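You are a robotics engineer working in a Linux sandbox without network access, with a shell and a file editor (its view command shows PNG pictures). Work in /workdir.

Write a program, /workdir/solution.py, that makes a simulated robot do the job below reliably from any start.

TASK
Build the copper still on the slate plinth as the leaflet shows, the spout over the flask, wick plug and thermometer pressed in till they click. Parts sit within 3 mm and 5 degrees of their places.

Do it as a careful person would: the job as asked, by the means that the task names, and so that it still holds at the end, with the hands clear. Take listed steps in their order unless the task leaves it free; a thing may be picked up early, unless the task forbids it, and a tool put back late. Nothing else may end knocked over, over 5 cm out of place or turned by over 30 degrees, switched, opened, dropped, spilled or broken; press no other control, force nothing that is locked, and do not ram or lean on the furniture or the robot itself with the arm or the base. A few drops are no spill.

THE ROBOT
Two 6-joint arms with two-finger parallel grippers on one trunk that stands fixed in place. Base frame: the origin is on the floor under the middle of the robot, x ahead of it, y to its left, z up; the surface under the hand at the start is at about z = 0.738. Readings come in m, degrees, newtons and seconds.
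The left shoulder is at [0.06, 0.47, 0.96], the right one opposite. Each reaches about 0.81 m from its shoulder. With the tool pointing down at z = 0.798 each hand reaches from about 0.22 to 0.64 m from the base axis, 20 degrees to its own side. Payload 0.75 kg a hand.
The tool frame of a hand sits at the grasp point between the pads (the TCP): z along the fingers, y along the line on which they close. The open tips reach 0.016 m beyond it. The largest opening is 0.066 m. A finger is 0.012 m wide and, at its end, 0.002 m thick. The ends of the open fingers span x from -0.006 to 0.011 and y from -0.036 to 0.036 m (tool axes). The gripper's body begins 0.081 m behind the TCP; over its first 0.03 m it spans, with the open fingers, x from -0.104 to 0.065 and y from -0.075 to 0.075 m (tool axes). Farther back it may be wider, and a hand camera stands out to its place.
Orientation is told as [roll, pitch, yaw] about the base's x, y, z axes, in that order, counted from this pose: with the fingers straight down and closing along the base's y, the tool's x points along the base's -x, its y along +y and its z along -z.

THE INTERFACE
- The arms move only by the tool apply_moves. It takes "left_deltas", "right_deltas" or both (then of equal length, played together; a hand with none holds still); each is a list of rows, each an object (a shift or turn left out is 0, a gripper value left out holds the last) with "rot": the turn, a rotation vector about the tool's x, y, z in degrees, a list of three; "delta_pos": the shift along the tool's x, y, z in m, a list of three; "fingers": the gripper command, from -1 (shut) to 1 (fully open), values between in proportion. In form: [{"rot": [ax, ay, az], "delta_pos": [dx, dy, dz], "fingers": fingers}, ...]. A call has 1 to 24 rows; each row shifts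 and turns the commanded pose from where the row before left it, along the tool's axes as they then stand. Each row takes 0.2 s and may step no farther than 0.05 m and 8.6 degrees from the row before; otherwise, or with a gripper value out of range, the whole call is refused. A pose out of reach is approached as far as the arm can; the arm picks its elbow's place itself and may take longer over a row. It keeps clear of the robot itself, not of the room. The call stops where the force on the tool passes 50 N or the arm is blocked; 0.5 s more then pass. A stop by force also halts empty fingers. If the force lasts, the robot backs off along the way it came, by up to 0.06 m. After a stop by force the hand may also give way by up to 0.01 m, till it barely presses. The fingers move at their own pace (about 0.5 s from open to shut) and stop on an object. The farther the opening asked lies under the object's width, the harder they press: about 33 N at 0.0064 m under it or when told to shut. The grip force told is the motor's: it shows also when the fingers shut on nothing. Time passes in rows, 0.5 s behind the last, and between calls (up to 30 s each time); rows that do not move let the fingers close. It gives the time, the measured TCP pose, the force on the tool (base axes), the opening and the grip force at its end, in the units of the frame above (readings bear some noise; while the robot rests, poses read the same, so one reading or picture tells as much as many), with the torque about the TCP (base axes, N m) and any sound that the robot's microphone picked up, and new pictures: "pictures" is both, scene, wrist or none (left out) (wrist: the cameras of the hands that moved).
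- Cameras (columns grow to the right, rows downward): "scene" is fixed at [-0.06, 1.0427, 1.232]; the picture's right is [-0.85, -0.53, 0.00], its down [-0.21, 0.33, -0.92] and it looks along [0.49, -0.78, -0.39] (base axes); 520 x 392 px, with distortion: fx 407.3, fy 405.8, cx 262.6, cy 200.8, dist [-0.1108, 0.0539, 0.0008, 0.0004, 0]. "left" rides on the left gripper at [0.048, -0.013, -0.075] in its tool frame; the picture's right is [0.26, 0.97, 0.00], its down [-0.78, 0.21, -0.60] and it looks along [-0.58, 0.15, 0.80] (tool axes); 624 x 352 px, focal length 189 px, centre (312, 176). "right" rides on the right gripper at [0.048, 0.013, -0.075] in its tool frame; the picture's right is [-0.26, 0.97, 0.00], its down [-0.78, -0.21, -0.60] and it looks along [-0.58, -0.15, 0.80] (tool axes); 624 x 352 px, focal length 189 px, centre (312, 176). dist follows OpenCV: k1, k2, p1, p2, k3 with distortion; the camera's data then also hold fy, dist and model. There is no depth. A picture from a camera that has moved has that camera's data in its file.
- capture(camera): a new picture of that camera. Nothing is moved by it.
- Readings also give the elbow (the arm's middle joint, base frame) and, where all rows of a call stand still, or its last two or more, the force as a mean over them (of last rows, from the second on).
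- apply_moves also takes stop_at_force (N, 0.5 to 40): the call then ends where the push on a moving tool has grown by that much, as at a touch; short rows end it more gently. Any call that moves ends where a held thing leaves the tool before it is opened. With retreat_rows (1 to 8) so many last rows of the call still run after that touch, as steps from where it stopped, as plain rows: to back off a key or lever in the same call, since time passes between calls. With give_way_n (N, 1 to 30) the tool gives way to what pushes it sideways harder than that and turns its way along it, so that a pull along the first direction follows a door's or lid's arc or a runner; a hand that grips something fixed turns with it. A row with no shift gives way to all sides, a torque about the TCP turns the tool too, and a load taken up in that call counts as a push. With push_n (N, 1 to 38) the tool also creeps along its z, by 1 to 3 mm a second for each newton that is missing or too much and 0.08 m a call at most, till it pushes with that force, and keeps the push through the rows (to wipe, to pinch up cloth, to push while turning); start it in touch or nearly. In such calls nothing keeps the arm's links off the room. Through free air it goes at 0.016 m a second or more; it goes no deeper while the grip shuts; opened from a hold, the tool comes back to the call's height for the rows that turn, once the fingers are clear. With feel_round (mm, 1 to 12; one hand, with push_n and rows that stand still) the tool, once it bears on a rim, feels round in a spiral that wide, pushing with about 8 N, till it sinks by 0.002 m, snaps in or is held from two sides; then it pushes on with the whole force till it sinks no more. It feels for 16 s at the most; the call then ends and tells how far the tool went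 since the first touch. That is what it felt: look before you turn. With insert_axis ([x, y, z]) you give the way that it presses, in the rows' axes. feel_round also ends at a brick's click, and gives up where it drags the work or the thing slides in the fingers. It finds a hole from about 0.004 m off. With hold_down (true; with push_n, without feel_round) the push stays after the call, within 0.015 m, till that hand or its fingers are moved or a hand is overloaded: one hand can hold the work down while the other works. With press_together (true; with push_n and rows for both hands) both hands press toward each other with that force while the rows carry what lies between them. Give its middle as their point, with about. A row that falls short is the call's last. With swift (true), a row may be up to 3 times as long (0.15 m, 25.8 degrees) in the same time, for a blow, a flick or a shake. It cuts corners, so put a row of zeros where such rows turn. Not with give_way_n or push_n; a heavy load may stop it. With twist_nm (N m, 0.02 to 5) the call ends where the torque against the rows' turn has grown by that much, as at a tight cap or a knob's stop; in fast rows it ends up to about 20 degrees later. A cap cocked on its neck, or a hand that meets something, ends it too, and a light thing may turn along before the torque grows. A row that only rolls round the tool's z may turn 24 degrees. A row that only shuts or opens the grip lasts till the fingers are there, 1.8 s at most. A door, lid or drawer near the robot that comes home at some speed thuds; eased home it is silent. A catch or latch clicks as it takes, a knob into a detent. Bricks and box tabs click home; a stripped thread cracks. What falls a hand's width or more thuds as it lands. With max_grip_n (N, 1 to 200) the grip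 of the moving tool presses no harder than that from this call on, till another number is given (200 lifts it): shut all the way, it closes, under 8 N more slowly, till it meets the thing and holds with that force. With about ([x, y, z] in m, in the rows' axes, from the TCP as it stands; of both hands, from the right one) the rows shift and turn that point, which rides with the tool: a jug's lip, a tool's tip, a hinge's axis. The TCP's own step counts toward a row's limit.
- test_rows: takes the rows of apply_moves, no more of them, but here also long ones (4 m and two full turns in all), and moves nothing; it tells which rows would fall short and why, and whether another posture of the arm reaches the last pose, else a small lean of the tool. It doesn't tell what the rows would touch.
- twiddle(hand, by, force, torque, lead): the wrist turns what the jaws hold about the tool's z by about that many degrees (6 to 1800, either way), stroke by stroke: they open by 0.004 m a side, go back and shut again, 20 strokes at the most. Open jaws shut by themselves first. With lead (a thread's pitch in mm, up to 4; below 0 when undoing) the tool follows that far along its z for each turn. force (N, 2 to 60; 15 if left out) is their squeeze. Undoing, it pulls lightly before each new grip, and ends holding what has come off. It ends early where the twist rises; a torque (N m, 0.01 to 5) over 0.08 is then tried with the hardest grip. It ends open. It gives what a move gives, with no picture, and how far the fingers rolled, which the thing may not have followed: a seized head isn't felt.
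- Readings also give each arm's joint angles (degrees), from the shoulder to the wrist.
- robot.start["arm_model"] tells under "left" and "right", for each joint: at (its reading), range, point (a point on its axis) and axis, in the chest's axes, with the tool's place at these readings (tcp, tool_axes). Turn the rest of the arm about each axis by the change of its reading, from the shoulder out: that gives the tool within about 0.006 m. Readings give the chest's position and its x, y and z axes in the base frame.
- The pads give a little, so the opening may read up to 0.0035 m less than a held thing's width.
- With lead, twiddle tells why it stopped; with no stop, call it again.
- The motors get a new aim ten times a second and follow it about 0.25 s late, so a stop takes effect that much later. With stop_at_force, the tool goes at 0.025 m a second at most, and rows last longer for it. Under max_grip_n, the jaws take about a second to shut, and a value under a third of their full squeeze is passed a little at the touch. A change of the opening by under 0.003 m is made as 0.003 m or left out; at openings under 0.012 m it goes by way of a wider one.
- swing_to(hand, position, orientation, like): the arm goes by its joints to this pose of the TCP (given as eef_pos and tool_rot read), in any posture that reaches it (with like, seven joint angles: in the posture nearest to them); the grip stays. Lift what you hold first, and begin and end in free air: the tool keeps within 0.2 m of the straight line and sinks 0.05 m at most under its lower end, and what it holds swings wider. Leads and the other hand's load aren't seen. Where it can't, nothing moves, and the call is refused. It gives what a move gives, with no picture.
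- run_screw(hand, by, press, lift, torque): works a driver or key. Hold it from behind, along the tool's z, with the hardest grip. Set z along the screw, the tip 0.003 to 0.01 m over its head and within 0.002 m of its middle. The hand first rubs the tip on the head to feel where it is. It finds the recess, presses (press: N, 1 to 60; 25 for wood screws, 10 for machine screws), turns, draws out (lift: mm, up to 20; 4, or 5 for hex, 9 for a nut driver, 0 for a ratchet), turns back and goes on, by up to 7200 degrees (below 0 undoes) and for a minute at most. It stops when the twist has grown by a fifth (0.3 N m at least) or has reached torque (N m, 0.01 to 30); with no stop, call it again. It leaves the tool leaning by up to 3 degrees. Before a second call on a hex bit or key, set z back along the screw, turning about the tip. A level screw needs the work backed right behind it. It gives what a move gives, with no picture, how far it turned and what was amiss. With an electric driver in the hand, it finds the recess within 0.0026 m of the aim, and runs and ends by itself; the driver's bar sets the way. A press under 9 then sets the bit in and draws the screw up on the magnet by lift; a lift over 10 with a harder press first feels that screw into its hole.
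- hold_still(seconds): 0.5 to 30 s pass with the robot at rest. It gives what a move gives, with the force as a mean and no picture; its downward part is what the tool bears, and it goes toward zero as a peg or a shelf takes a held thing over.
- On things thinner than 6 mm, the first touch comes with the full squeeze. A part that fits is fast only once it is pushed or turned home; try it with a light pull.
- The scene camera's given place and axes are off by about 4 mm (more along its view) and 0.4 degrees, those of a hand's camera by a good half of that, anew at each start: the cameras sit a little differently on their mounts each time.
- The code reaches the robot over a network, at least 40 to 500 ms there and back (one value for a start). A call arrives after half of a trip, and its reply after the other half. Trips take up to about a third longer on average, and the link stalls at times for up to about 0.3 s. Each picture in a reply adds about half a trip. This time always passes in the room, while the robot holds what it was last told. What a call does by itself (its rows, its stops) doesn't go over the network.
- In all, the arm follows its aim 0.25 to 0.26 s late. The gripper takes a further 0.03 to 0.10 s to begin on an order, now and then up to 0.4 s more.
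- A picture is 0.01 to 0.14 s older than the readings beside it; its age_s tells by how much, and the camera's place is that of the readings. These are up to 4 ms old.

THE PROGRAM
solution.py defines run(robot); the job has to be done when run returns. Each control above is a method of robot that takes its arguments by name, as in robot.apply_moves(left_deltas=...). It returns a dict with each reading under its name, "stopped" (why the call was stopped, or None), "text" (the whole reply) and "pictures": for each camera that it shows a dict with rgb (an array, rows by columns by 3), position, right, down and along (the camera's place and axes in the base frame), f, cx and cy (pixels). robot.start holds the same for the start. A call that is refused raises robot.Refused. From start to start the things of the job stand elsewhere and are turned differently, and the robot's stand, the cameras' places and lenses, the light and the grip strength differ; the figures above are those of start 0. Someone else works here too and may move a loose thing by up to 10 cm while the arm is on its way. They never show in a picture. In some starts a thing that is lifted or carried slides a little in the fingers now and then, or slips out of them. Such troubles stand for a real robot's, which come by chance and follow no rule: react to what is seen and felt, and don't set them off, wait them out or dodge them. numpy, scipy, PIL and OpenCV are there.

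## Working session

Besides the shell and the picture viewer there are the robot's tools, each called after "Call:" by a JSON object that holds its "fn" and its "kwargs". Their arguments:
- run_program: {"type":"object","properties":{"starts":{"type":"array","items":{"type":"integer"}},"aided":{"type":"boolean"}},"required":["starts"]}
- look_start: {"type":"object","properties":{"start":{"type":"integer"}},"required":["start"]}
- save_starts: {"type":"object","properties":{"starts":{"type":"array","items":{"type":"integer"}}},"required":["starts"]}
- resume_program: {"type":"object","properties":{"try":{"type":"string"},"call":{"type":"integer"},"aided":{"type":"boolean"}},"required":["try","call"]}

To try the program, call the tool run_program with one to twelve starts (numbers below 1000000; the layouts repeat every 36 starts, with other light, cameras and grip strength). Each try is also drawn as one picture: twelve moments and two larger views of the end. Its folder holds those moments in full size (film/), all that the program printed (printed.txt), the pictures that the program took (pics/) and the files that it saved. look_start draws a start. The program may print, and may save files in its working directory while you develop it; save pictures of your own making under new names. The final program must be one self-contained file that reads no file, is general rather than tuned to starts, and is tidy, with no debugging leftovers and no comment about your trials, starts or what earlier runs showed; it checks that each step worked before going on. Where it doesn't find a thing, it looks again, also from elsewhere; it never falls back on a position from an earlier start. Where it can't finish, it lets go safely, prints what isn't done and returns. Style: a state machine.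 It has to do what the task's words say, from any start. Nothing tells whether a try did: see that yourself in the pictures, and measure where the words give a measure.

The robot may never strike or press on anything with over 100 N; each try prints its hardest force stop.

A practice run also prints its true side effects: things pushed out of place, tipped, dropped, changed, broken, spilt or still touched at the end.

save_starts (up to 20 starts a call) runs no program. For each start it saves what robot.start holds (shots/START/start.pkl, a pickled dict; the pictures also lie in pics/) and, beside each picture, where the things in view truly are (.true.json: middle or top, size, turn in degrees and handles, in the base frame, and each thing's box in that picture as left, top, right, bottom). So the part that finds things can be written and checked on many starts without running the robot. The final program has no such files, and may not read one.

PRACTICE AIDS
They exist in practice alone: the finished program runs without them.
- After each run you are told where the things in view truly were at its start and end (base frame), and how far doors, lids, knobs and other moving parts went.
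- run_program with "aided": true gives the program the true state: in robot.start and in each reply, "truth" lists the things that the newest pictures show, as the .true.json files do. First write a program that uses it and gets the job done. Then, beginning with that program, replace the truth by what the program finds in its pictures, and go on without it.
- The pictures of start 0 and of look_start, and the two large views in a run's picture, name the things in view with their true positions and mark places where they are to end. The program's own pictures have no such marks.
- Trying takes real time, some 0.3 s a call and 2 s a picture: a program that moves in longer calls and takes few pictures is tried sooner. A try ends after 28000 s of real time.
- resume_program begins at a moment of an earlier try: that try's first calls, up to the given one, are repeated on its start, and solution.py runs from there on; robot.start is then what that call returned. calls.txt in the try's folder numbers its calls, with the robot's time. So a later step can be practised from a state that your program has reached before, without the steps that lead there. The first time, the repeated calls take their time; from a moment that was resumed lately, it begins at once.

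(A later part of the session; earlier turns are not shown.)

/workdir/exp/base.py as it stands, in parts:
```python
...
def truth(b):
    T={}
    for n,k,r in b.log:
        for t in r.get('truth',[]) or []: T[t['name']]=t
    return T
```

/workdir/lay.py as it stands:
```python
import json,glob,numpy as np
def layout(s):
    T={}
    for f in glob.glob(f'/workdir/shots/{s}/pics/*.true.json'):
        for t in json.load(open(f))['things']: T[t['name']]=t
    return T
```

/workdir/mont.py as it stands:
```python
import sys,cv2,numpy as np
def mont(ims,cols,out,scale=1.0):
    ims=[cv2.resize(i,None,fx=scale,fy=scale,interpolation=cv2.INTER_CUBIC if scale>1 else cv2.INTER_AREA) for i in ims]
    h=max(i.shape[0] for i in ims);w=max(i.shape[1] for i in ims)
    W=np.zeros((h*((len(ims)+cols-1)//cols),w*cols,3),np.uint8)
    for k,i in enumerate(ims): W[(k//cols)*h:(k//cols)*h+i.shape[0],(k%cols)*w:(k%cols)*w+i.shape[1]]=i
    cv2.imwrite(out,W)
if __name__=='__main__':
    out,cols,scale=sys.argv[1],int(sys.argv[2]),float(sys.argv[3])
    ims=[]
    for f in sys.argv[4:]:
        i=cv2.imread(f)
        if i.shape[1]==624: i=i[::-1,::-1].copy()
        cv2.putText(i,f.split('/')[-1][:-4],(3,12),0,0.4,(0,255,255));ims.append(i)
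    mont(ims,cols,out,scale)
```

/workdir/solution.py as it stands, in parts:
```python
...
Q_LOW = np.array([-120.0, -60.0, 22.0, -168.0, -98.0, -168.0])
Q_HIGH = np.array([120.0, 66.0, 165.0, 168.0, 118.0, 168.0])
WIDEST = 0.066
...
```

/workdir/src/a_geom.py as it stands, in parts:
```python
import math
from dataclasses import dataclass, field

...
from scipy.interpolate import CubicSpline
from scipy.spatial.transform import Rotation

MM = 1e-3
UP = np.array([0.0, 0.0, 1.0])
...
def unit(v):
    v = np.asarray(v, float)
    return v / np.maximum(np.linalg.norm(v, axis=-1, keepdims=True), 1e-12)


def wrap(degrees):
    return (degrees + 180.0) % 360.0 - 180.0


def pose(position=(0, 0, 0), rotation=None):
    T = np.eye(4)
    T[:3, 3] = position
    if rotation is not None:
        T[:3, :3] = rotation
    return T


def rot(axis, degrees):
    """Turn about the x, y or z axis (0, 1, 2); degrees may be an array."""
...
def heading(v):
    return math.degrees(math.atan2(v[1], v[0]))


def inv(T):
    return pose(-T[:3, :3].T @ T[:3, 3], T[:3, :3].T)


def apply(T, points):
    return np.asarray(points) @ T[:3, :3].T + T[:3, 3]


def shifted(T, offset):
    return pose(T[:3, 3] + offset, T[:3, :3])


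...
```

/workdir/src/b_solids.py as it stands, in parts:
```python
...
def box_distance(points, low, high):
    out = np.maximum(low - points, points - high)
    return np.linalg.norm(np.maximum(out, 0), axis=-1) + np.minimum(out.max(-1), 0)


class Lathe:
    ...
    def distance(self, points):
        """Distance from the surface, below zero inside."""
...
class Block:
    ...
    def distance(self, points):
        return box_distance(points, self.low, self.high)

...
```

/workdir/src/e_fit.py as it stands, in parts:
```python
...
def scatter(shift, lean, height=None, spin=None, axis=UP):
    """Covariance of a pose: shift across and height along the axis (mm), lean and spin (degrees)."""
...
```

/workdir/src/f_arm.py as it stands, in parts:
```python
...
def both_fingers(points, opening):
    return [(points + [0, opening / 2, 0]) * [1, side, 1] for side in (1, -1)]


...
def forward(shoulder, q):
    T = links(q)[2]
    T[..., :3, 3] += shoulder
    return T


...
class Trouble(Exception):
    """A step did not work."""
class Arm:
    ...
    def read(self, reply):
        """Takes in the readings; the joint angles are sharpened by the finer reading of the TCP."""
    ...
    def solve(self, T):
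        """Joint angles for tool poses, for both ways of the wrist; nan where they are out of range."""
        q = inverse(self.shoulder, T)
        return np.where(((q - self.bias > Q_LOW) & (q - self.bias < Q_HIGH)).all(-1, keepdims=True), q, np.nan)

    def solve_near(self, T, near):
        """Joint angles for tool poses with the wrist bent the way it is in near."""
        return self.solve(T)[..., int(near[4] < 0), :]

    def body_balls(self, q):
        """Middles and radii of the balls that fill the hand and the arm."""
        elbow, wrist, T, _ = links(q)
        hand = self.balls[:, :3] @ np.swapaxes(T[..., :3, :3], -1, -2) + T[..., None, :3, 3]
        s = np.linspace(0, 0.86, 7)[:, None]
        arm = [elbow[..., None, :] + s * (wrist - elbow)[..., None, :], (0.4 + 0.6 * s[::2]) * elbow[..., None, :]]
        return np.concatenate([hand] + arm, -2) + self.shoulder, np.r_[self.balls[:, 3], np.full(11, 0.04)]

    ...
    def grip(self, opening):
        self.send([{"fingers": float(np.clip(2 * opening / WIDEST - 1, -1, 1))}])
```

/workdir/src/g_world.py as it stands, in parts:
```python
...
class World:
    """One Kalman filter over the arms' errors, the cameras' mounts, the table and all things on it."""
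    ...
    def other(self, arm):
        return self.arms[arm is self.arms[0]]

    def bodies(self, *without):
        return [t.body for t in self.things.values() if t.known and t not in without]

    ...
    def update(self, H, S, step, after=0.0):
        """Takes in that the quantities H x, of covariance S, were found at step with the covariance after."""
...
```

```bash
cd /workdir && cat > src/h_plan.py <<'EOF'


# ---------------------------------------------------------------- keeping clear

PLATFORM = np.array([(-1.0, -1.0, 0.0), (0.185, 1.0, 0.84)])
FAR = 0.03


class Space:
    """What one arm, with its fingers so far open, has to keep clear of."""

    def __init__(self, world, arm, opening, bodies, load=None, other=True):
        self.arm, self.bodies, self.floor = arm, bodies, world.table.T[2, 3]
        self.points = np.vstack(both_fingers(FINGER_POINTS, opening))
        if load:
            points = load.shape.points
            self.points = np.vstack([self.points, apply(inv(arm.T) @ load.T, points[::1 + len(points) // 90])])
        self.others = None
        if other:
            partner = world.other(arm)
            middles, radii = partner.body_balls(partner.angles)
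            fingers = both_fingers(np.array([(3, 4, 4), (0, 10, -22), (0, 15, -55)]) * MM, partner.opening)
            self.others = (np.vstack([middles, apply(partner.T, np.vstack(fingers))]),
                           np.r_[radii, [0.016, 0.022, 0.03] * 2])

    def gaps(self, q):
        """For each row of joint angles the distance to each obstacle, up to FAR."""
        T = forward(self.arm.shoulder, q)
        middles, radii = self.arm.body_balls(q)
        points = np.concatenate([self.points @ np.swapaxes(T[:, :3, :3], 1, 2) + T[:, None, :3, 3], middles], 1)
        radii = np.r_[np.zeros(len(self.points)), radii + 4 * MM] * np.ones((len(q), 1))
        columns = [points[..., 2] - self.floor - radii, box_distance(points, *PLATFORM) - radii]
        flat, radii = points.reshape(-1, 3), radii.ravel()
        if self.others:
            columns.append(((cdist(flat, self.others[0]) - self.others[1]).min(1) - radii - 0.012))
        spans = cdist(flat, np.reshape([body.middle for body in self.bodies], (-1, 3))) - radii[:, None]
        for body, span in zip(self.bodies, spans.T):
            gap = np.full(len(flat), FAR)
            k = np.flatnonzero(span < body.shape.radius + FAR)
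            gap[k] = body.shape.distance(apply(inv(body.T), flat[k]), radii[k] + FAR) - radii[k]
            columns.append(gap)
        return np.minimum(np.stack([c.reshape(len(q), -1).min(1) for c in columns], 1), FAR)

    def route(self, goal):
        """Joint angles to pass, in straight joint moves, from where the arm stands to the goal."""
        arm, ends = self.arm, np.array([self.arm.angles, goal])
        poses, end_gaps = forward(arm.shoulder, ends), self.gaps(ends)
        nodes = list(ends)
        for q, T in zip(ends, poses):
            back = unit((arm.shoulder - T[:3, 3]) * [1, 1, 0])
            moves = [(4, 0), (8, 0), (13, 0), (19, 0), (26, 0), (5, 5), (10, 5), (17, 8), (25, 10), (3, 12), (12, 16)]
            nodes += list(arm.solve_near(np.array([shifted(T, (a * UP + b * back) / 100) for a, b in moves]), q))
            for wrist in (ends[0, 3:], ends[1, 3:], (0, 45, ends[0, 5]), (0, 45, ends[1, 5])):
                nodes += [np.r_[q[0], -25, 105, wrist], np.r_[q[0], -20, 70, wrist]]
        nodes = np.array([q for q in nodes if np.isfinite(q).all()])

        def clear(qs):
            T = forward(arm.shoulder, qs)
            away = cdist(T[:, :3, 3], poses[:, :3, 3]) + 0.001 * np.abs(qs[:, None, 3:] - ends[:, 3:]).max(2)
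            need = np.minimum((np.minimum(0.7 * end_gaps, end_gaps - MM) + 0.15 * away[..., None]).min(1), 0.022)
            return (self.gaps(qs) >= need).all(1)

        nodes = nodes[np.r_[True, True, clear(nodes[2:])]]
        spans = np.abs(nodes[:, None] - nodes) * [1.0, 1.0, 0.7, 0.35, 0.35, 0.25]
        costs, tested = np.linalg.norm(spans, axis=2) + 8.0, set()
        costs += 60.0 * (nodes[:, None, 4] * nodes[:, 4] < 0) * (1 + 2 * (np.minimum(
            *np.meshgrid(*[forward(arm.shoulder, nodes)[:, 2, 3]] * 2)) < self.floor + 0.25))
        while True:
            lengths, before = dijkstra(costs, indices=1, return_predecessors=True)
            if not np.isfinite(lengths[0]):
                raise Trouble(f"the {arm.hand} arm finds no free way")
            path = [0]
            while path[-1] != 1:
                path.append(before[path[-1]])
            for i, j in zip(path, path[1:]):
                if (i, j) not in tested:
                    tested.add((i, j))
                    if not clear(np.linspace(nodes[i], nodes[j], 4 + int(spans[i, j].sum() / 1.5))[1:-1]).all():
                        costs[i, j] = costs[j, i] = np.inf
                        break
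            else:
                return nodes[path[1:]]


def strain(arm, q):
    """The cost of joint angles near their limits, a stretched elbow or a straight wrist."""
    q = q - arm.bias
    room = np.minimum(q - Q_LOW, Q_HIGH - q) / [15, 10, 22, 25, 12, 20]
    room = np.concatenate([room, (np.abs(q[..., 4:5]) - 12) / 20], -1)
    return np.where((room > 0).all(-1), (2.5 * np.maximum(1 - room, 0) ** 2).sum(-1), np.inf)


# ---------------------------------------------------------------- choosing grips and ways

PITCHES = np.array([-100, -88, -76, -66, -56, -45, -30, -15, 0, 12, 24, 36, 46, 55, 63, 70, 77, 84, 92, 100, 115, 130])
TURNS = np.arange(0, 360, 15)


def grips(step):
    """Tool poses in the part's frame, by pitch about the line of the pads and turn about the part's axis."""
    R = rot(2, TURNS)[None] @ rot(1, 180 - PITCHES)[:, None]
    G = np.zeros(R.shape[:2] + (4, 4))
    G[..., :3, :3], G[..., 3, 3] = R, 1.0
    G[..., :3, 3] = (step.band * UP - R @ pad_point(step) / MM) * MM
    return G


def pad_point(step):
    """Where the part's axis passes between the pads, in the tool frame."""
    return np.array([3.6 - 0.07 * step.reach, 0, 16 - step.reach]) * MM


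def open_for(step):
    return min(WIDEST, (step.width + 18) * MM)


def levelled(step, T):
    """The same pose of a round part, told with its y axis level."""
    if step.keyed:
        return T
    level = np.cross(UP, T[:3, 2]) if abs(T[2, 2]) < 0.97 else np.array([0.0, 1.0, 0.0])
    y = T[:3, :3].T @ level
    return T @ pose(rotation=rot(2, heading(y) - 90))


def rate(space, tools, rise):
    """Cost and joint angles (for both ways of the wrist) of tool poses that are reached from above."""
    arm = space.arm
    qs = [arm.solve(tools + np.outer([0, 0, s * rise, 0], [0, 0, 0, 1])) for s in (0, 0.35, 1)]
    lean = np.degrees(np.arccos(np.clip(-tools[..., 2, 2], -1, 1)))
    cost = strain(arm, qs[0]) + 0.5 * strain(arm, qs[2]) + (lean[..., None] / 55) ** 2
    cost[~(np.abs(qs[2] - qs[0]).max(-1) < 40)] = np.inf
    for q, least in zip(qs, (1.0 * MM, 1.0 * MM, 6 * MM)):
        k = np.isfinite(cost)
        if k.any():
            gaps = space.gaps(q[k])
            crowding = (1.2 * np.maximum(1 - gaps / 0.016, 0) ** 3).sum(1)
            cost[k] += np.where(gaps.min(1) > least, crowding, np.inf)
    return cost, qs[0]


@dataclass
class Leg:
    """One move of a part by one arm."""
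    arm: Arm
    grip: np.ndarray        # the tool's pose in the part's frame
    pick: np.ndarray        # joint angles at the pick
    goal: np.ndarray        # where the part goes
    final: bool
    cost: float


def pick_rise(step):
    return (SHAPES[step.name].high[2] / MM - step.band + step.reach + 22) * MM


def seat_rise(step):
    return (step.depth + 26) * MM


def pair(step, arm, picks, places, goal, final):
    """The best pick and place that share a grip."""
    (c0, q0), (c1, q1) = picks, places
    best = Leg(arm, None, None, goal, final, np.inf)
    for p in range(len(PITCHES)):
        a, b = np.argwhere(np.isfinite(c0[p])), np.argwhere(np.isfinite(c1[p]))
        if len(a) and len(b):
            qa, qb = q0[p][tuple(a.T)], q1[p][tuple(b.T)]
            cost = c0[p][tuple(a.T)][:, None] + 1.3 * c1[p][tuple(b.T)] + 1.5 * (a[:, 1:] != b[:, 1])
            cost += cdist(qa[:, 3:], qb[:, 3:], "cityblock") / 250 + np.abs(qa[:, 3:] - REST[3:]).sum(1)[:, None] / 400
            if step.keyed:
                cost[a[:, :1] != b[:, 0]] = np.inf
            i, j = np.unravel_index(np.argmin(cost), cost.shape)
            if cost[i, j] < best.cost:
                best = Leg(arm, grips(step)[p, a[i, 0]], qa[i], goal, final, cost[i, j])
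    return best


def free_spots(world, step, count=7):
    """Places on the table, within reach of both arms, where the part can be put down."""
    thing, floor = world.things[step.name], world.table.T[2, 3]
    spots = np.stack(np.meshgrid(np.arange(0.25, 0.62, 0.015), np.arange(-0.27, 0.28, 0.015), [floor]), -1).reshape(-1, 3)
    taken = np.vstack([apply(b.T, b.shape.points[::3]) for b in world.bodies(thing)])
    room = cKDTree(taken[:, :2]).query(spots[:, :2])[0] - np.abs(thing.shape.points[:, 1]).max()
    reach = np.max([np.linalg.norm((spots - arm.shoulder)[:, :2], axis=1) for arm in world.arms], axis=0)
    merit = np.where(room > 0.018, np.minimum(room, 0.05) - 0.3 * reach, -np.inf)
    chosen = []
    while len(chosen) < count and np.isfinite(merit.max()):
        chosen.append(spots[np.argmax(merit)])
        merit[np.linalg.norm(spots - chosen[-1], axis=1) < 0.055] = -np.inf
    return chosen


def rests(world, step, spot):
    """Poses in which the part stays put at a spot on the table."""
    if step.name == "pipe":
        return []
    if step.clicks:
        lying = pose([0, 0, step.width * MM / 2], rot(1, 90)) @ at(z=-step.band)
        return [pose(spot, rot(2, a)) @ lying for a in (0, 90, 180, 270)]
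    if not step.keyed:
        return [pose(spot)]
    taken = cKDTree(np.vstack([apply(b.T, b.shape.points[::3]) for b in world.bodies(world.things[step.name])])[:, :2])
    poses = [pose(spot, rot(2, a)) for a in range(0, 360, 60)]
    return [T for T in poses if taken.query(apply(T, SHAPES[step.name].points)[:, :2])[0].min() > 0.018]


def seat_pose(world, step):
    """Where the part is to sit, on the parts as they stand."""
    things = world.things
    T = pose((things[step.base].T @ step.seat)[:3, 3], things["plinth"].T[:3, :3])
    if step.name == "pipe":
        span = apply(things["coil"].T, [0, 0, 0.094]) - T[:3, 3]
        T[:3, :3] = rot(2, heading(span))
        T[:3, 3] += T[:3, 0] * (np.linalg.norm(span[:2]) - PIPE_SPAN * MM) / 2
    return T


def plan(world, step):
    """The next leg of a part's way to its seat: straight there, or to a spot where it is gripped anew."""
    thing, G = world.things[step.name], grips(step)
    others = world.bodies(thing)

    def options(T, rise):
        body = thing.body.at(T)
        return [rate(Space(world, arm, open_for(step), others + [body], other=False), T @ G, rise) for arm in world.arms]

    seat = seat_pose(world, step)
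    picks, seats = options(levelled(step, thing.T), pick_rise(step)), options(seat, seat_rise(step))
    legs = [pair(step, arm, a, b, seat, True) for arm, a, b in zip(world.arms, picks, seats)]
    if min(leg.cost for leg in legs) > 6:
        for rest in (T for spot in free_spots(world, step) for T in rests(world, step, spot)):
            there = options(rest, pick_rise(step))
            onward = min(pair(step, arm, a, b, seat, True).cost for arm, a, b in zip(world.arms, there, seats))
            for arm, a, b in zip(world.arms, picks, there):
                leg = pair(step, arm, a, b, rest, False)
                leg.cost = 0.55 * leg.cost + onward + 1.5
                legs.append(leg)
    best = min(legs, key=lambda leg: leg.cost)
    if not np.isfinite(best.cost):
        raise Trouble(f"no grip takes the {step.name} to its place")
    return best
EOF
python - <<'EOF'
s=open('/workdir/src/a_geom.py').read()
s=s.replace("from scipy.spatial.transform import Rotation","from scipy.sparse.csgraph import dijkstra\nfrom scipy.spatial import cKDTree\nfrom scipy.spatial.distance import cdist\nfrom scipy.spatial.transform import Rotation").replace("dataclass, field","dataclass")
open('/workdir/src/a_geom.py','w').write(s)
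EOF
cat > dev.py <<'EOF'
# loads the program's pieces for offline work
import os; os.environ.setdefault('OMP_NUM_THREADS','1'); os.environ.setdefault('OPENBLAS_NUM_THREADS','1')
import pickle,json,glob,time,sys
for f in sorted(glob.glob('/workdir/src/[a-z]_*.py')): exec(compile(open(f).read(),f,'exec'))
exec(open('/workdir/exp/truth.py').read())
from mont import mont
from lay import layout
np.set_printoptions(precision=2,suppress=True,linewidth=170)
EOF
cat > exp/truth.py <<'EOF'


NAME={'slate plinth':'plinth','brass burner':'burner','black stove ring':'stove','copper boiler':'boiler','brass sieve':'sieve','copper column':'column','onion dome':'dome','wooden pillar':'pillar','copper cooler':'cooler','cooling coil':'coil','receiving flask':'flask','swan neck pipe':'pipe','wick plug':'wick','round thermometer':'thermometer','pipe holder':'holder','leaflet':'leaflet'}
def true_pose(t):
    n=NAME[t['name']]; c=np.array(t['centre'],float); R=rot(2,t['yaw'])
    if t['tilt']>8:
        R=R@rot(1,t['tilt']); return pose(c-R[:,2]*t['size'][2]/2,R)
    c[2]-=t['size'][2]/2
    if n=='cooler': c-=R[:,0]*0.0225
    if n=='pipe': c-=R[:,0]*0.0595
    return pose(c,R)
def true_poses(things):
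    P={NAME[t['name']]:true_pose(t) for t in things if t['name'] in NAME}
    return P
def full_layout(s):
    import glob,json
    P={}
    for k in (s%36,s%36+36,s%36+72,s):
        for f in glob.glob(f'/workdir/shots/{k}/pics/*.true.json'): P.update(true_poses(json.load(open(f))['things']))
    z=P['plinth'][2,3]
    if 'holder' not in P: P['holder']=P['pipe']@at(59.5,-25,-12)
    return P
EOF
cat > t12.py <<'EOF'
from dev import *
class R:
    def __init__(s,k): s.start=pickle.load(open(f'shots/{k}/start.pkl','rb'))
def mk(s):
    W=World(R(s)); P=full_layout(s); W.table.local[2,3]=P['plinth'][2,3]
    if 'leaflet' not in P: P['leaflet']=pose([.69,.42,P['plinth'][2,3]],rot(2,-90))
    for n,T in P.items(): W.put(W.things[n],T,scatter(1,1))
    return W
if __name__=='__main__':
  for s in map(int,sys.argv[1:]):
    W=mk(s); out=[]; t0=time.time()
    for st in STEPS:
        th=W.things[st.name]; o=''
        for k in range(3):
            try: leg=plan(W,st)
            except Trouble: o+='FAIL'; break
            p=180-math.degrees(math.atan2(leg.grip[:3,:3][2,0]*-1,leg.grip[2,2])); 
            o+=f'{leg.arm.hand[0].upper()}{wrap(p):.0f}({leg.cost:.0f})'
            W.put(th,leg.goal,scatter(1,1))
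            if leg.final: break
        W.put(th,seat_pose(W,st),scatter(1,1)); out.append(f'{st.name[:4]}:{o}')
    print(s,' '.join(out),f'{time.time()-t0:.0f}s',flush=True)
EOF
(python t12.py $(seq 0 17) > o1.txt 2>&1 &  python t12.py $(seq 18 35) > o2.txt 2>&1; wait); cat o1.txt o2.txt
```

```text
0 burn:L0(1) flas:R12(1) pill:L24(1) wick:R-100(8)L46(4) stov:L0(2) boil:L0(1) siev:L0(1) colu:L0(1) dome:L0(1) cool:L-56(6) coil:R-45(3) pipe:R70(8) ther:R-45(11)L70(4) 10s
1 burn:L12(4) flas:R0(1) pill:R0(1) wick:R84(7)R63(5) stov:L0(2) boil:L0(1) siev:R12(1) colu:L24(2) dome:L12(1) cool:R-56(9) coil:R0(1) pipe:R24(2) ther:R24(1) 8s
2 burn:L36(5)R12(1) flas:FAIL pill:R46(4) wick:FAIL stov:FAIL boil:L46(4) siev:L46(4) colu:R24(2) dome:L-56(4) cool:FAIL coil:R77(8) pipe:R24(3) ther:R-30(2) 11s
3 burn:L12(3)R12(1) flas:FAIL pill:R-45(3) wick:R77(6) stov:R12(2) boil:L0(4)R12(2) siev:R12(1) colu:R46(6) dome:L0(3)R24(1) cool:R0(12)R70(9) coil:R-66(5) pipe:R24(2) ther:R-30(2) 16s
4 burn:L0(1) flas:R-15(1) pill:R12(1) wick:R46(5) stov:L12(3) boil:L0(1) siev:R24(3) colu:L0(1) dome:L0(1) cool:R-56(6) coil:R12(1) pipe:R36(3) ther:R36(2) 3s
5 burn:L-15(2) flas:R0(1) pill:R12(1) wick:R55(5) stov:L-30(3) boil:L24(2) siev:L24(2) colu:L-30(2) dome:L-30(2) cool:R0(8)R-56(5) coil:R24(1) pipe:R-56(4) ther:R-88(5) 8s
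6 burn:L-15(2) flas:FAIL pill:R0(5)L46(3) wick:L92(7)L46(4) stov:L12(3) boil:L-15(2) siev:L24(2) colu:L-30(2) dome:L-30(2) cool:R0(12)L70(8) coil:R0(6)L-66(4) pipe:R63(8) ther:R-45(7)L-45(3) 18s
7 burn:R24(2) flas:R0(2)L0(1) pill:L12(1) wick:R-56(5) stov:FAIL boil:L36(3) siev:L-45(3) colu:L36(3) dome:L-45(3) cool:R-56(6) coil:R-45(3) pipe:R-30(2) ther:R24(1) 4s
8 burn:L12(1) flas:R36(3) pill:R0(1) wick:R130(10)L63(4) stov:L12(3) boil:L-15(2) siev:L12(2) colu:L12(1) dome:L24(2) cool:R-56(6) coil:R12(1) pipe:R36(3) ther:L36(2) 3s
9 burn:L-15(4)R12(1) flas:R-30(2) pill:R-30(2) wick:R92(7)R-56(5) stov:L12(6)R12(3) boil:L46(4) siev:R24(2) colu:R46(4) dome:R24(1) cool:R-56(5) coil:R-30(2) pipe:R36(2) ther:R-30(3) 4s
10 burn:L-15(2) flas:R-30(2) pill:L0(1) wick:R92(7)L-45(4) stov:L-15(3) boil:L12(2) siev:L-15(2) colu:L-15(2) dome:L-30(2) cool:L-56(9) coil:L46(3) pipe:FAIL ther:L36(2) 8s
11 burn:R12(1) flas:R0(1) pill:R0(1) wick:R-45(4) stov:L-30(4) boil:L-30(3) siev:R12(1) colu:L-30(3) dome:L-45(3) cool:R-56(6) coil:R0(1) pipe:R24(1) ther:R-30(2) 2s
12 burn:L0(1) flas:R0(1) pill:R0(1) wick:R46(4) stov:L0(2) boil:L0(1) siev:R46(4) colu:L12(1) dome:L12(1) cool:R-56(6) coil:R24(1) pipe:R-45(3) ther:R-45(3) 2s
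13 burn:L-30(3) flas:R0(1) pill:R0(1) wick:R100(8)L-56(4) stov:L-30(4) boil:L-30(3) siev:L-30(2) colu:L-30(2) dome:L36(3) cool:R-56(6) coil:R0(1) pipe:R36(2) ther:R36(2) 3s
14 burn:R0(1) flas:R-30(2) pill:R0(1) wick:R-88(7)R-45(4) stov:L-45(5) boil:L-45(3) siev:R24(2) colu:L-45(3) dome:L46(3) cool:R0(9)R-56(6) coil:R-15(1) pipe:R0(1) ther:R0(1) 8s
15 burn:R-45(5) flas:R0(1) pill:R12(1) wick:R92(7)R46(5) stov:L46(7) boil:L-45(4) siev:L-45(4) colu:L46(4) dome:L-56(4) cool:R-56(5) coil:R24(1) pipe:FAIL ther:R55(4) 3s
16 burn:R24(2) flas:R0(1) pill:R0(1) wick:R-100(10)R70(5) stov:L12(6)R24(3) boil:L-56(5) siev:R-30(2) colu:L55(4) dome:L63(5) cool:R-56(6) coil:R-15(1) pipe:R36(3) ther:R36(3) 4s
17 burn:R-45(6) flas:R0(1) pill:R12(1) wick:FAIL stov:L0(10)R-45(7) boil:FAIL siev:L0(6)R46(4) colu:FAIL dome:L0(6)R-56(4) cool:R-56(6) coil:R-30(2) pipe:R63(7) ther:R46(7)R63(3) 8s
18 burn:R-15(2) flas:R0(1) pill:R0(1) wick:R46(5) stov:L12(3) boil:L12(2) siev:R12(1) colu:L12(2) dome:L-30(2) cool:R-56(6) coil:R0(0) pipe:R24(2) ther:R24(1) 3s
19 burn:R12(1) flas:FAIL pill:R-45(3) wick:FAIL stov:L0(5)R0(2) boil:L0(4)R12(2) siev:R24(1) colu:L46(5)R12(1) dome:L0(3)R12(1) cool:FAIL coil:R46(5) pipe:R24(2) ther:R-30(2) 12s
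20 burn:R12(1) flas:FAIL pill:R36(3) wick:R46(4) stov:L0(5)R12(2) boil:L46(4) siev:R12(1) colu:L46(4) dome:L-56(4) cool:R-56(6) coil:R-45(3) pipe:R24(2) ther:R-30(2) 9s
21 burn:FAIL flas:R24(1) pill:R-30(2) wick:FAIL stov:FAIL boil:L0(14)R63(11) siev:L0(12)R63(11) colu:R70(12) dome:L0(10)R77(8) cool:R-56(6) coil:R-45(3) pipe:FAIL ther:R-45(11)R84(8) 10s
22 burn:L12(1) flas:R0(1) pill:R12(1) wick:FAIL stov:L12(3) boil:R36(3) siev:R12(1) colu:L-30(2) dome:L-30(2) cool:R-56(8) coil:R0(1) pipe:R-15(2) ther:R-30(2) 9s
23 burn:L0(1) flas:R0(1) pill:R55(7)L0(1) wick:R-100(7)L-56(4) stov:L0(2) boil:L0(1) siev:L0(1) colu:L-15(1) dome:L0(1) cool:R-56(6) coil:R-30(2) pipe:R55(4) ther:R55(5) 5s
24 burn:L0(1) flas:L36(3) pill:L24(2) wick:FAIL stov:L0(2) boil:L0(1) siev:L0(1) colu:L0(1) dome:L-15(1) cool:R63(8) coil:L36(2) pipe:R36(3) ther:R-45(3) 7s
25 burn:FAIL flas:R36(2) pill:R0(1) wick:R-45(4) stov:L-45(5) boil:L-45(4) siev:R12(1) colu:R24(2) dome:R46(4) cool:R-56(6) coil:R0(1) pipe:R24(2) ther:R24(2) 2s
26 burn:L-15(2) flas:R0(1) pill:R0(1) wick:FAIL stov:R36(4) boil:L0(1) siev:L12(1) colu:L-15(2) dome:L12(1) cool:R-56(6) coil:R0(1) pipe:R24(1) ther:R-30(2) 4s
27 burn:R0(1) flas:R0(1) pill:R0(1) wick:R115(8)R-56(5) stov:L24(3) boil:R12(2) siev:R12(1) colu:L-30(3) dome:R24(1) cool:R-56(5) coil:R46(3) pipe:R24(1) ther:R24(2) 3s
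28 burn:R-45(4) flas:R12(1) pill:R-30(2) wick:R-88(8)R63(5) stov:R-45(4) boil:R36(3) siev:R-45(3) colu:L0(5)R-45(3) dome:L36(6)R46(3) cool:R-56(6) coil:R36(2) pipe:FAIL ther:R55(4) 4s
29 burn:L0(3)R12(1) flas:R36(3) pill:R24(2) wick:R-45(6) stov:L0(6)R12(2) boil:R-45(4) siev:R12(1) colu:R24(2) dome:L0(3)R24(1) cool:R-56(6) coil:R36(2) pipe:R24(2) ther:R-30(2) 9s
30 burn:L12(2) flas:R46(5) pill:R0(1) wick:FAIL stov:L12(3) boil:L24(2) siev:L24(2) colu:L-30(2) dome:L-30(2) cool:R-56(6) coil:R24(1) pipe:R-45(3) ther:R-45(3) 3s
31 burn:L0(1) flas:R12(1) pill:R-30(2) wick:R100(7)L46(5) stov:L0(2) boil:L36(3) siev:L0(1) colu:L0(1) dome:L0(1) cool:R-56(6) coil:L24(1) pipe:R70(11) ther:FAIL 4s
32 burn:FAIL flas:R0(1) pill:R-15(2) wick:R-88(13)L55(10) stov:L-56(10) boil:L-56(5) siev:R55(4) colu:L55(5) dome:L63(5) cool:R-56(6) coil:R-30(2) pipe:R55(5) ther:R-45(7)R63(3) 5s
33 burn:L-30(3) flas:R0(1) pill:R0(1) wick:R-66(8)R55(4) stov:R-30(3) boil:L-30(3) siev:R-30(2) colu:L-30(3) dome:L-45(3) cool:R-56(6) coil:R12(1) pipe:R36(3) ther:R-45(3) 3s
34 burn:L-15(2) flas:R0(1) pill:R12(1) wick:R-45(5) stov:L12(3) boil:L-15(2) siev:L46(6)L12(1) colu:L-15(2) dome:L-30(2) cool:R-56(6) coil:R24(1) pipe:R-45(3) ther:L36(2) 3s
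35 burn:L0(1) flas:R0(1) pill:R12(1) wick:R-88(7)L-56(4) stov:L0(2) boil:L0(1) siev:R46(6)L0(1) colu:L0(1) dome:L-15(1) cool:R-56(6) coil:R-30(2) pipe:R-45(3) ther:R46(3) 4s
```

```bash
cd /workdir && cat > t13.py <<'EOF'
from t12 import *
def why(s,name,upto=True):
    W=mk(s); 
    for st in STEPS:
        if st.name==name: break
        W.put(W.things[st.name],seat_pose(W,st),scatter(1,1))
    th=W.things[name]; G=grips(st); print('==',s,name,'at',th.T[:3,3],'seat',seat_pose(W,st)[:3,3])
    for tag,T,rise in(('pick',levelled(st,th.T),pick_rise(st)),('seat',seat_pose(W,st),seat_rise(st))):
        for arm in W.arms:
            bs=W.bodies(th)+[th.body.at(T)]; sp=Space(W,arm,open_for(st),bs,other=False); c,q=rate(sp,T@G,rise); names=['tab','plat']+[b.name for b in bs]
            o=[]
            q=arm.solve(T@G)
            for i,p in enumerate(PITCHES):
                if np.isfinite(c[i]).any(): o.append(f'{p}:{c[i].min():.1f}')
                elif np.isfinite(q[i]).any():
                    qq=q[i][np.isfinite(q[i]).all(-1)]; g=sp.gaps(qq); k=g.min(1).argmax(); o.append(f'{p}:[{names[g[k].argmin()][:4]}{g[k].min()*1e3:.0f} wp{qq[k,4]:.0f} el{qq[k,2]:.0f}]')
            print(tag,arm.hand,f'd={np.linalg.norm((T[:3,3]-arm.shoulder)[:2]):.3f}',' '.join(o))
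if __name__=='__main__':
  for a in sys.argv[1:]: why(int(a.split(':')[0]),a.split(':')[1])
EOF
python t13.py 18:cooler 22:wick 26:wick 30:wick 24:wick 2:flask 20:flask 21:burner 25:burner 32:burner 7:stove
```

```text
== 18 cooler at [ 0.25 -0.49  0.75] seat [ 0.42 -0.13  0.84]
pick left d=0.976 
pick right d=0.193 -100:[tab-73 wp101 el122] -88:[tab-49 wp93 el126] -76:[tab-23 wp90 el123] -66:3.3 -56:2.0 -45:1.7 -30:1.4 -15:1.2 0:1.3 12:1.2 24:1.4 36:1.7 46:1.8 55:2.0 63:2.3 70:2.7 77:3.4 84:5.3 92:[tab-6 wp-96 el125] 100:[tab-18 wp-97 el129]
seat left d=0.698 -100:[coil-2 wp-59 el65] -88:5.4 -76:3.4 -66:2.7 -56:3.1 -45:[dome1 wp49 el43] 36:[cool4 wp58 el29] 46:[dome2 wp49 el42] 55:[cool4 wp59 el33] 63:2.7 70:2.9 77:3.4 84:3.7 92:4.0 100:5.3 115:[coil-33 wp69 el66]
seat right d=0.499 -100:4.4 -88:3.6 -76:2.9 -66:2.5 -56:2.2 -45:[cool4 wp6 el117] -30:[cool4 wp113 el37] -15:[cool3 wp78 el72] 0:[cool4 wp76 el73] 12:[cool3 wp76 el73] 24:[cool3 wp89 el63] 36:[cool4 wp46 el99] 46:[cool4 wp89 el69] 55:[cool4 wp-47 el108] 63:2.5 70:2.7 77:3.0 84:3.3 92:3.8 100:4.4 115:5.6 130:[tab-6 wp117 el99]
== 22 wick at [ 0.57 -0.11  0.76] seat [ 0.41 -0.03  0.79]
pick left d=0.770 
pick right d=0.629 -100:[tab-1 wp66 el40] -88:[tab-0 wp56 el50] -76:[tab-1 wp-50 el56] -66:[tab-2 wp49 el58] -56:[tab-2 wp52 el58] -45:[tab-2 wp58 el56] -30:[tab-12 wp63 el60] 36:[tab-21 wp-56 el63] 46:[tab-2 wp58 el55] 55:[tab-2 wp53 el58] 63:[tab-1 wp50 el59] 70:[tab-1 wp49 el58] 77:[tab-1 wp50 el57] 84:[tab-0 wp53 el54] 92:[tab-0 wp58 el49] 100:[tab-1 wp65 el42] 115:[tab-6 wp60 el51]
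seat left d=0.612 -100:[tab-85 wp78 el91] -88:[tab-60 wp-74 el72] -76:[tab-31 wp-55 el90] -66:[tab-5 wp73 el56] -56:1.6 -45:1.3 -30:0.9 -15:0.6 12:0.5 24:0.8 36:1.1 46:1.4 55:1.7 63:2.0 70:2.2 77:2.6 84:[tab-2 wp63 el89] 92:[tab-16 wp-69 el96] 100:[tab-29 wp-78 el92]
seat right d=0.557 -100:[tab-85 wp87 el93] -88:[tab-60 wp74 el100] -76:[tab-31 wp79 el72] -66:[tab-5 wp43 el111] -56:1.6 -45:1.3 -30:0.9 -15:0.6 0:0.4 12:0.5 24:0.8 36:1.1 46:1.4 55:1.7 63:2.0 70:2.3 77:3.0 84:[tab-2 wp-67 el111] 92:[tab-16 wp-77 el108] 100:[tab-29 wp-87 el105]
== 26 wick at [ 0.52 -0.1   0.74] seat [0.4  0.02 0.78]
pick left d=0.734 
pick right d=0.585 -100:[pill-3 wp60 el54] -88:[pill-16 wp-64 el51] 84:[pill-9 wp62 el53] 92:[pill-16 wp-58 el55] 100:[pill-1 wp61 el51] 115:[tab-2 wp-61 el55] 130:[flas-2 wp-32 el81]
seat left d=0.566 -100:[tab-85 wp86 el96] -88:[tab-60 wp76 el90] -76:[tab-31 wp57 el111] -66:[tab-5 wp42 el111] -56:1.6 -45:1.3 -30:0.9 -15:0.6 0:0.4 12:0.5 24:0.8 36:1.1 46:1.4 55:1.7 63:2.0 70:2.2 77:2.8 84:[tab-2 wp-67 el110] 92:[tab-16 wp-77 el107] 100:[tab-29 wp-87 el103]
seat right d=0.596 -100:[tab-85 wp82 el95] -88:[tab-60 wp69 el92] -76:[tab-31 wp56 el95] -66:[tab-5 wp38 el103] -56:1.6 -45:1.3 -30:0.9 -15:0.6 0:3.0 12:0.5 24:0.8 36:1.1 46:1.4 55:1.7 63:2.0 70:2.2 77:2.6 84:[tab-2 wp-63 el102] 92:[tab-16 wp-73 el100] 100:[tab-29 wp-82 el99]
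== 30 wick at [ 0.6  -0.09  0.75] seat [0.5  0.03 0.78]
pick left d=0.778 
pick right d=0.654 115:[tab-2 wp40 el51] 130:[tab-7 wp13 el73]
seat left d=0.616 -100:[tab-85 wp78 el92] -88:[tab-60 wp65 el94] -76:[tab-31 wp-55 el87] -66:[coil-10 wp34 el100] -56:5.6 -45:2.1 -30:0.9 -15:0.6 12:0.5 24:0.8 36:1.1 46:1.4 55:2.4 63:2.0 70:2.7 77:[stov-8 wp-49 el101] 84:[coil-19 wp-59 el100] 92:[coil-22 wp-69 el97] 100:[tab-29 wp-78 el93]
seat right d=0.667 -88:[tab-60 wp58 el77] -76:[coil-33 wp-54 el66] -66:[siev-27 wp26 el85] -56:[coil-13 wp-26 el76] -45:2.1 -30:1.0 24:1.6 36:1.1 46:[pill0 wp-24 el69] 55:[coil-9 wp-26 el74] 63:[coil-16 wp45 el65] 70:[coil-21 wp-31 el86] 77:[coil-19 wp-41 el87] 84:[coil-24 wp-50 el86] 92:[pill-31 wp-60 el84]
== 24 wick at [ 0.51 -0.26  0.75] seat [0.44 0.07 0.78]
pick left d=0.854 
pick right d=0.499 -100:[hold-0 wp28 el98] -88:[hold0 wp35 el94] -76:[hold-1 wp46 el89] -66:[hold-1 wp57 el83] -56:[hold-2 wp68 el75] -45:[hold-3 wp-71 el83] 36:[tab-13 wp85 el63] 46:[hold-4 wp73 el75] 55:[pipe-3 wp70 el73] 63:[hold-1 wp61 el79] 70:[hold-1 wp53 el84] 77:[hold-0 wp45 el88] 84:[hold0 wp39 el92] 92:[pipe0 wp55 el79] 100:[pipe2 wp52 el82] 115:[pipe2 wp51 el86] 130:[pipe-1 wp56 el87]
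seat left d=0.552 -100:[tab-85 wp88 el99] -88:[tab-60 wp75 el111] -76:[tab-31 wp75 el79] -66:[tab-5 wp68 el81] -56:1.6 -45:1.3 -30:0.9 -15:0.6 0:0.4 12:0.5 24:0.8 36:1.1 46:1.4 55:1.7 63:2.0 70:2.2 77:2.6 84:[tab-2 wp72 el96] 92:[tab-16 wp-79 el104] 100:[tab-29 wp-89 el106]
seat right d=0.661 -88:[tab-60 wp58 el81] -76:[tab-31 wp51 el73] -66:[tab-5 wp47 el68] -56:1.6 -45:1.3 -30:0.9 24:1.0 36:1.1 46:1.4 55:1.7 63:2.0 70:2.2 77:2.6 84:[tab-2 wp53 el83] 92:[tab-16 wp62 el80]
== 2 flask at [ 0.63 -0.33  0.75] seat [ 0.71 -0.02  0.77]
pick left d=0.979 
pick right d=0.588 -100:[tab-85 wp82 el89] -88:[tab-61 wp68 el103] -76:[tab-33 wp-55 el98] -66:[tab-9 wp54 el86] -56:1.2 -45:0.9 -30:0.5 -15:0.3 0:0.8 12:0.3 24:0.4 36:0.7 46:0.9 55:1.2 63:1.5 70:2.1 77:3.2 84:[tab-5 wp-70 el84] 92:[tab-18 wp77 el81] 100:[tab-30 wp-82 el101]
seat left d=0.818 
seat right d=0.792 
== 20 flask at [ 0.51 -0.24  0.73] seat [ 0.7  -0.08  0.75]
pick left d=0.839 
pick right d=0.511 -100:[tab-85 wp93 el108] -88:[tab-61 wp86 el85] -76:[tab-33 wp-68 el103] -66:[tab-9 wp76 el81] -56:1.3 -45:0.9 -30:0.5 -15:0.3 0:0.2 12:0.3 24:0.4 36:0.7 46:0.9 55:1.2 63:1.6 70:2.6 77:3.7 84:[tab-5 wp80 el92] 92:[tab-18 wp-85 el98] 100:[tab-30 wp92 el95]
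seat left d=0.849 
seat right d=0.751 -66:[plin-6 wp5 el54] 63:[flas9 wp3 el51] 70:[flas9 wp10 el55]
== 21 burner at [0.28 0.14 0.74] seat [ 0.71 -0.05  0.76]
pick left d=0.396 -88:[tab-101 wp102 el135] -76:[tab-73 wp75 el123] -66:[tab-47 wp71 el142] -56:[tab-21 wp106 el62] -45:1.0 -30:0.6 -15:0.3 0:0.2 12:0.3 24:0.5 36:0.8 46:1.0 55:1.3 63:[tab-6 wp82 el93] 70:[tab-19 wp88 el90] 77:[tab-32 wp-79 el133] 84:[tab-44 wp100 el83] 92:[tab-58 wp-92 el117]
pick right d=0.645 -76:[tab-73 wp46 el89] -66:[tab-47 wp32 el89] -56:[tab-21 wp16 el87] -45:[stov-0 wp19 el77] -30:1.0 24:0.9 36:1.2 46:3.8 55:[stov-7 wp22 el82] 63:[plat-10 wp-26 el89] 70:[tab-19 wp-40 el86] 77:[tab-32 wp-46 el90] 84:[tab-44 wp-56 el89]
seat left d=0.831 
seat right d=0.776 
== 25 burner at [0.61 0.21 0.74] seat [ 0.5  -0.09  0.76]
pick left d=0.611 -88:[tab-101 wp67 el92] -76:[tab-73 wp56 el86] -66:[tab-47 wp38 el99] -56:[tab-21 wp37 el85] -45:[stov-3 wp-18 el88] -30:[leaf0 wp43 el68] -15:[leaf0 wp54 el56] 12:[leaf0 wp59 el51] 24:[leaf1 wp46 el63] 36:[leaf-0 wp54 el60] 46:[stov-0 wp32 el81] 55:[stov-10 wp-25 el92] 63:[stov-20 wp47 el81] 70:[stov-23 wp53 el82] 77:[tab-32 wp53 el95] 84:[tab-44 wp-62 el98] 92:[tab-58 wp-72 el95]
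pick right d=0.872 
seat left d=0.715 -76:[tab-51 wp34 el67] -66:[tab-26 wp22 el66] -56:[tab0 wp17 el61] -45:2.9 46:3.1 55:4.3 63:4.4 70:4.6 77:[tab-10 wp-31 el70]
seat right d=0.579 -100:[tab-105 wp85 el98] -88:[tab-80 wp72 el94] -76:[tab-51 wp76 el67] -66:[tab-26 wp69 el70] -56:[tab0 wp63 el71] -45:1.3 -30:0.9 -15:0.7 0:0.6 12:0.6 24:0.8 36:1.1 46:1.4 55:1.7 63:2.0 70:2.9 77:[tab-10 wp66 el85] 84:[tab-23 wp67 el96] 92:[tab-36 wp76 el97] 100:[tab-48 wp-85 el98]
== 32 burner at [0.46 0.18 0.74] seat [ 0.63 -0.    0.76]
pick left d=0.498 -88:[tab-101 wp83 el95] -76:[tab-73 wp80 el83] -66:[tab-47 wp62 el100] -56:[tab-21 wp40 el123] -45:2.1 -30:0.9 -15:0.3 0:0.2 12:0.3 24:0.5 36:0.8 46:1.3 55:4.3 63:[tab-6 wp-50 el125] 70:[tab-19 wp-62 el125] 77:[tab-32 wp72 el100] 84:[tab-44 wp-83 el122] 92:[tab-58 wp87 el94]
pick right d=0.761 
seat left d=0.741 
seat right d=0.735 -56:[plin-15 wp5 el55] 55:[plin4 wp8 el52] 63:[plin-6 wp6 el58] 70:[plin-19 wp-17 el61]
== 7 stove at [0.64 0.02 0.74] seat [ 0.49 -0.06  0.77]
pick left d=0.730 -76:[tab-38 wp26 el63] -66:[plin-36 wp13 el60] -56:[flas-19 wp11 el54] 55:[pill-4 wp13 el52] 63:[pill-14 wp9 el58] 70:[pill-17 wp17 el61] 77:[pill-24 wp-27 el62]
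pick right d=0.758 
seat left d=0.684 -88:[tab-43 wp54 el69] -76:[tab-16 wp46 el67] -66:2.2 -56:1.6 -45:1.4 -30:2.4 36:1.3 46:1.5 55:1.7 63:1.9 70:2.3 77:2.5 84:3.2 92:[tab1 wp55 el75]
seat right d=0.591 -100:[tab-66 wp81 el89] -88:[tab-43 wp-68 el94] -76:[tab-16 wp75 el66] -66:2.1 -56:1.6 -45:1.3 -30:1.1 -15:0.9 0:2.7 12:0.9 24:1.1 36:1.3 46:1.4 55:1.7 63:1.9 70:2.2 77:2.5 84:2.9 92:[tab1 wp72 el93] 100:[tab-11 wp80 el90]
```

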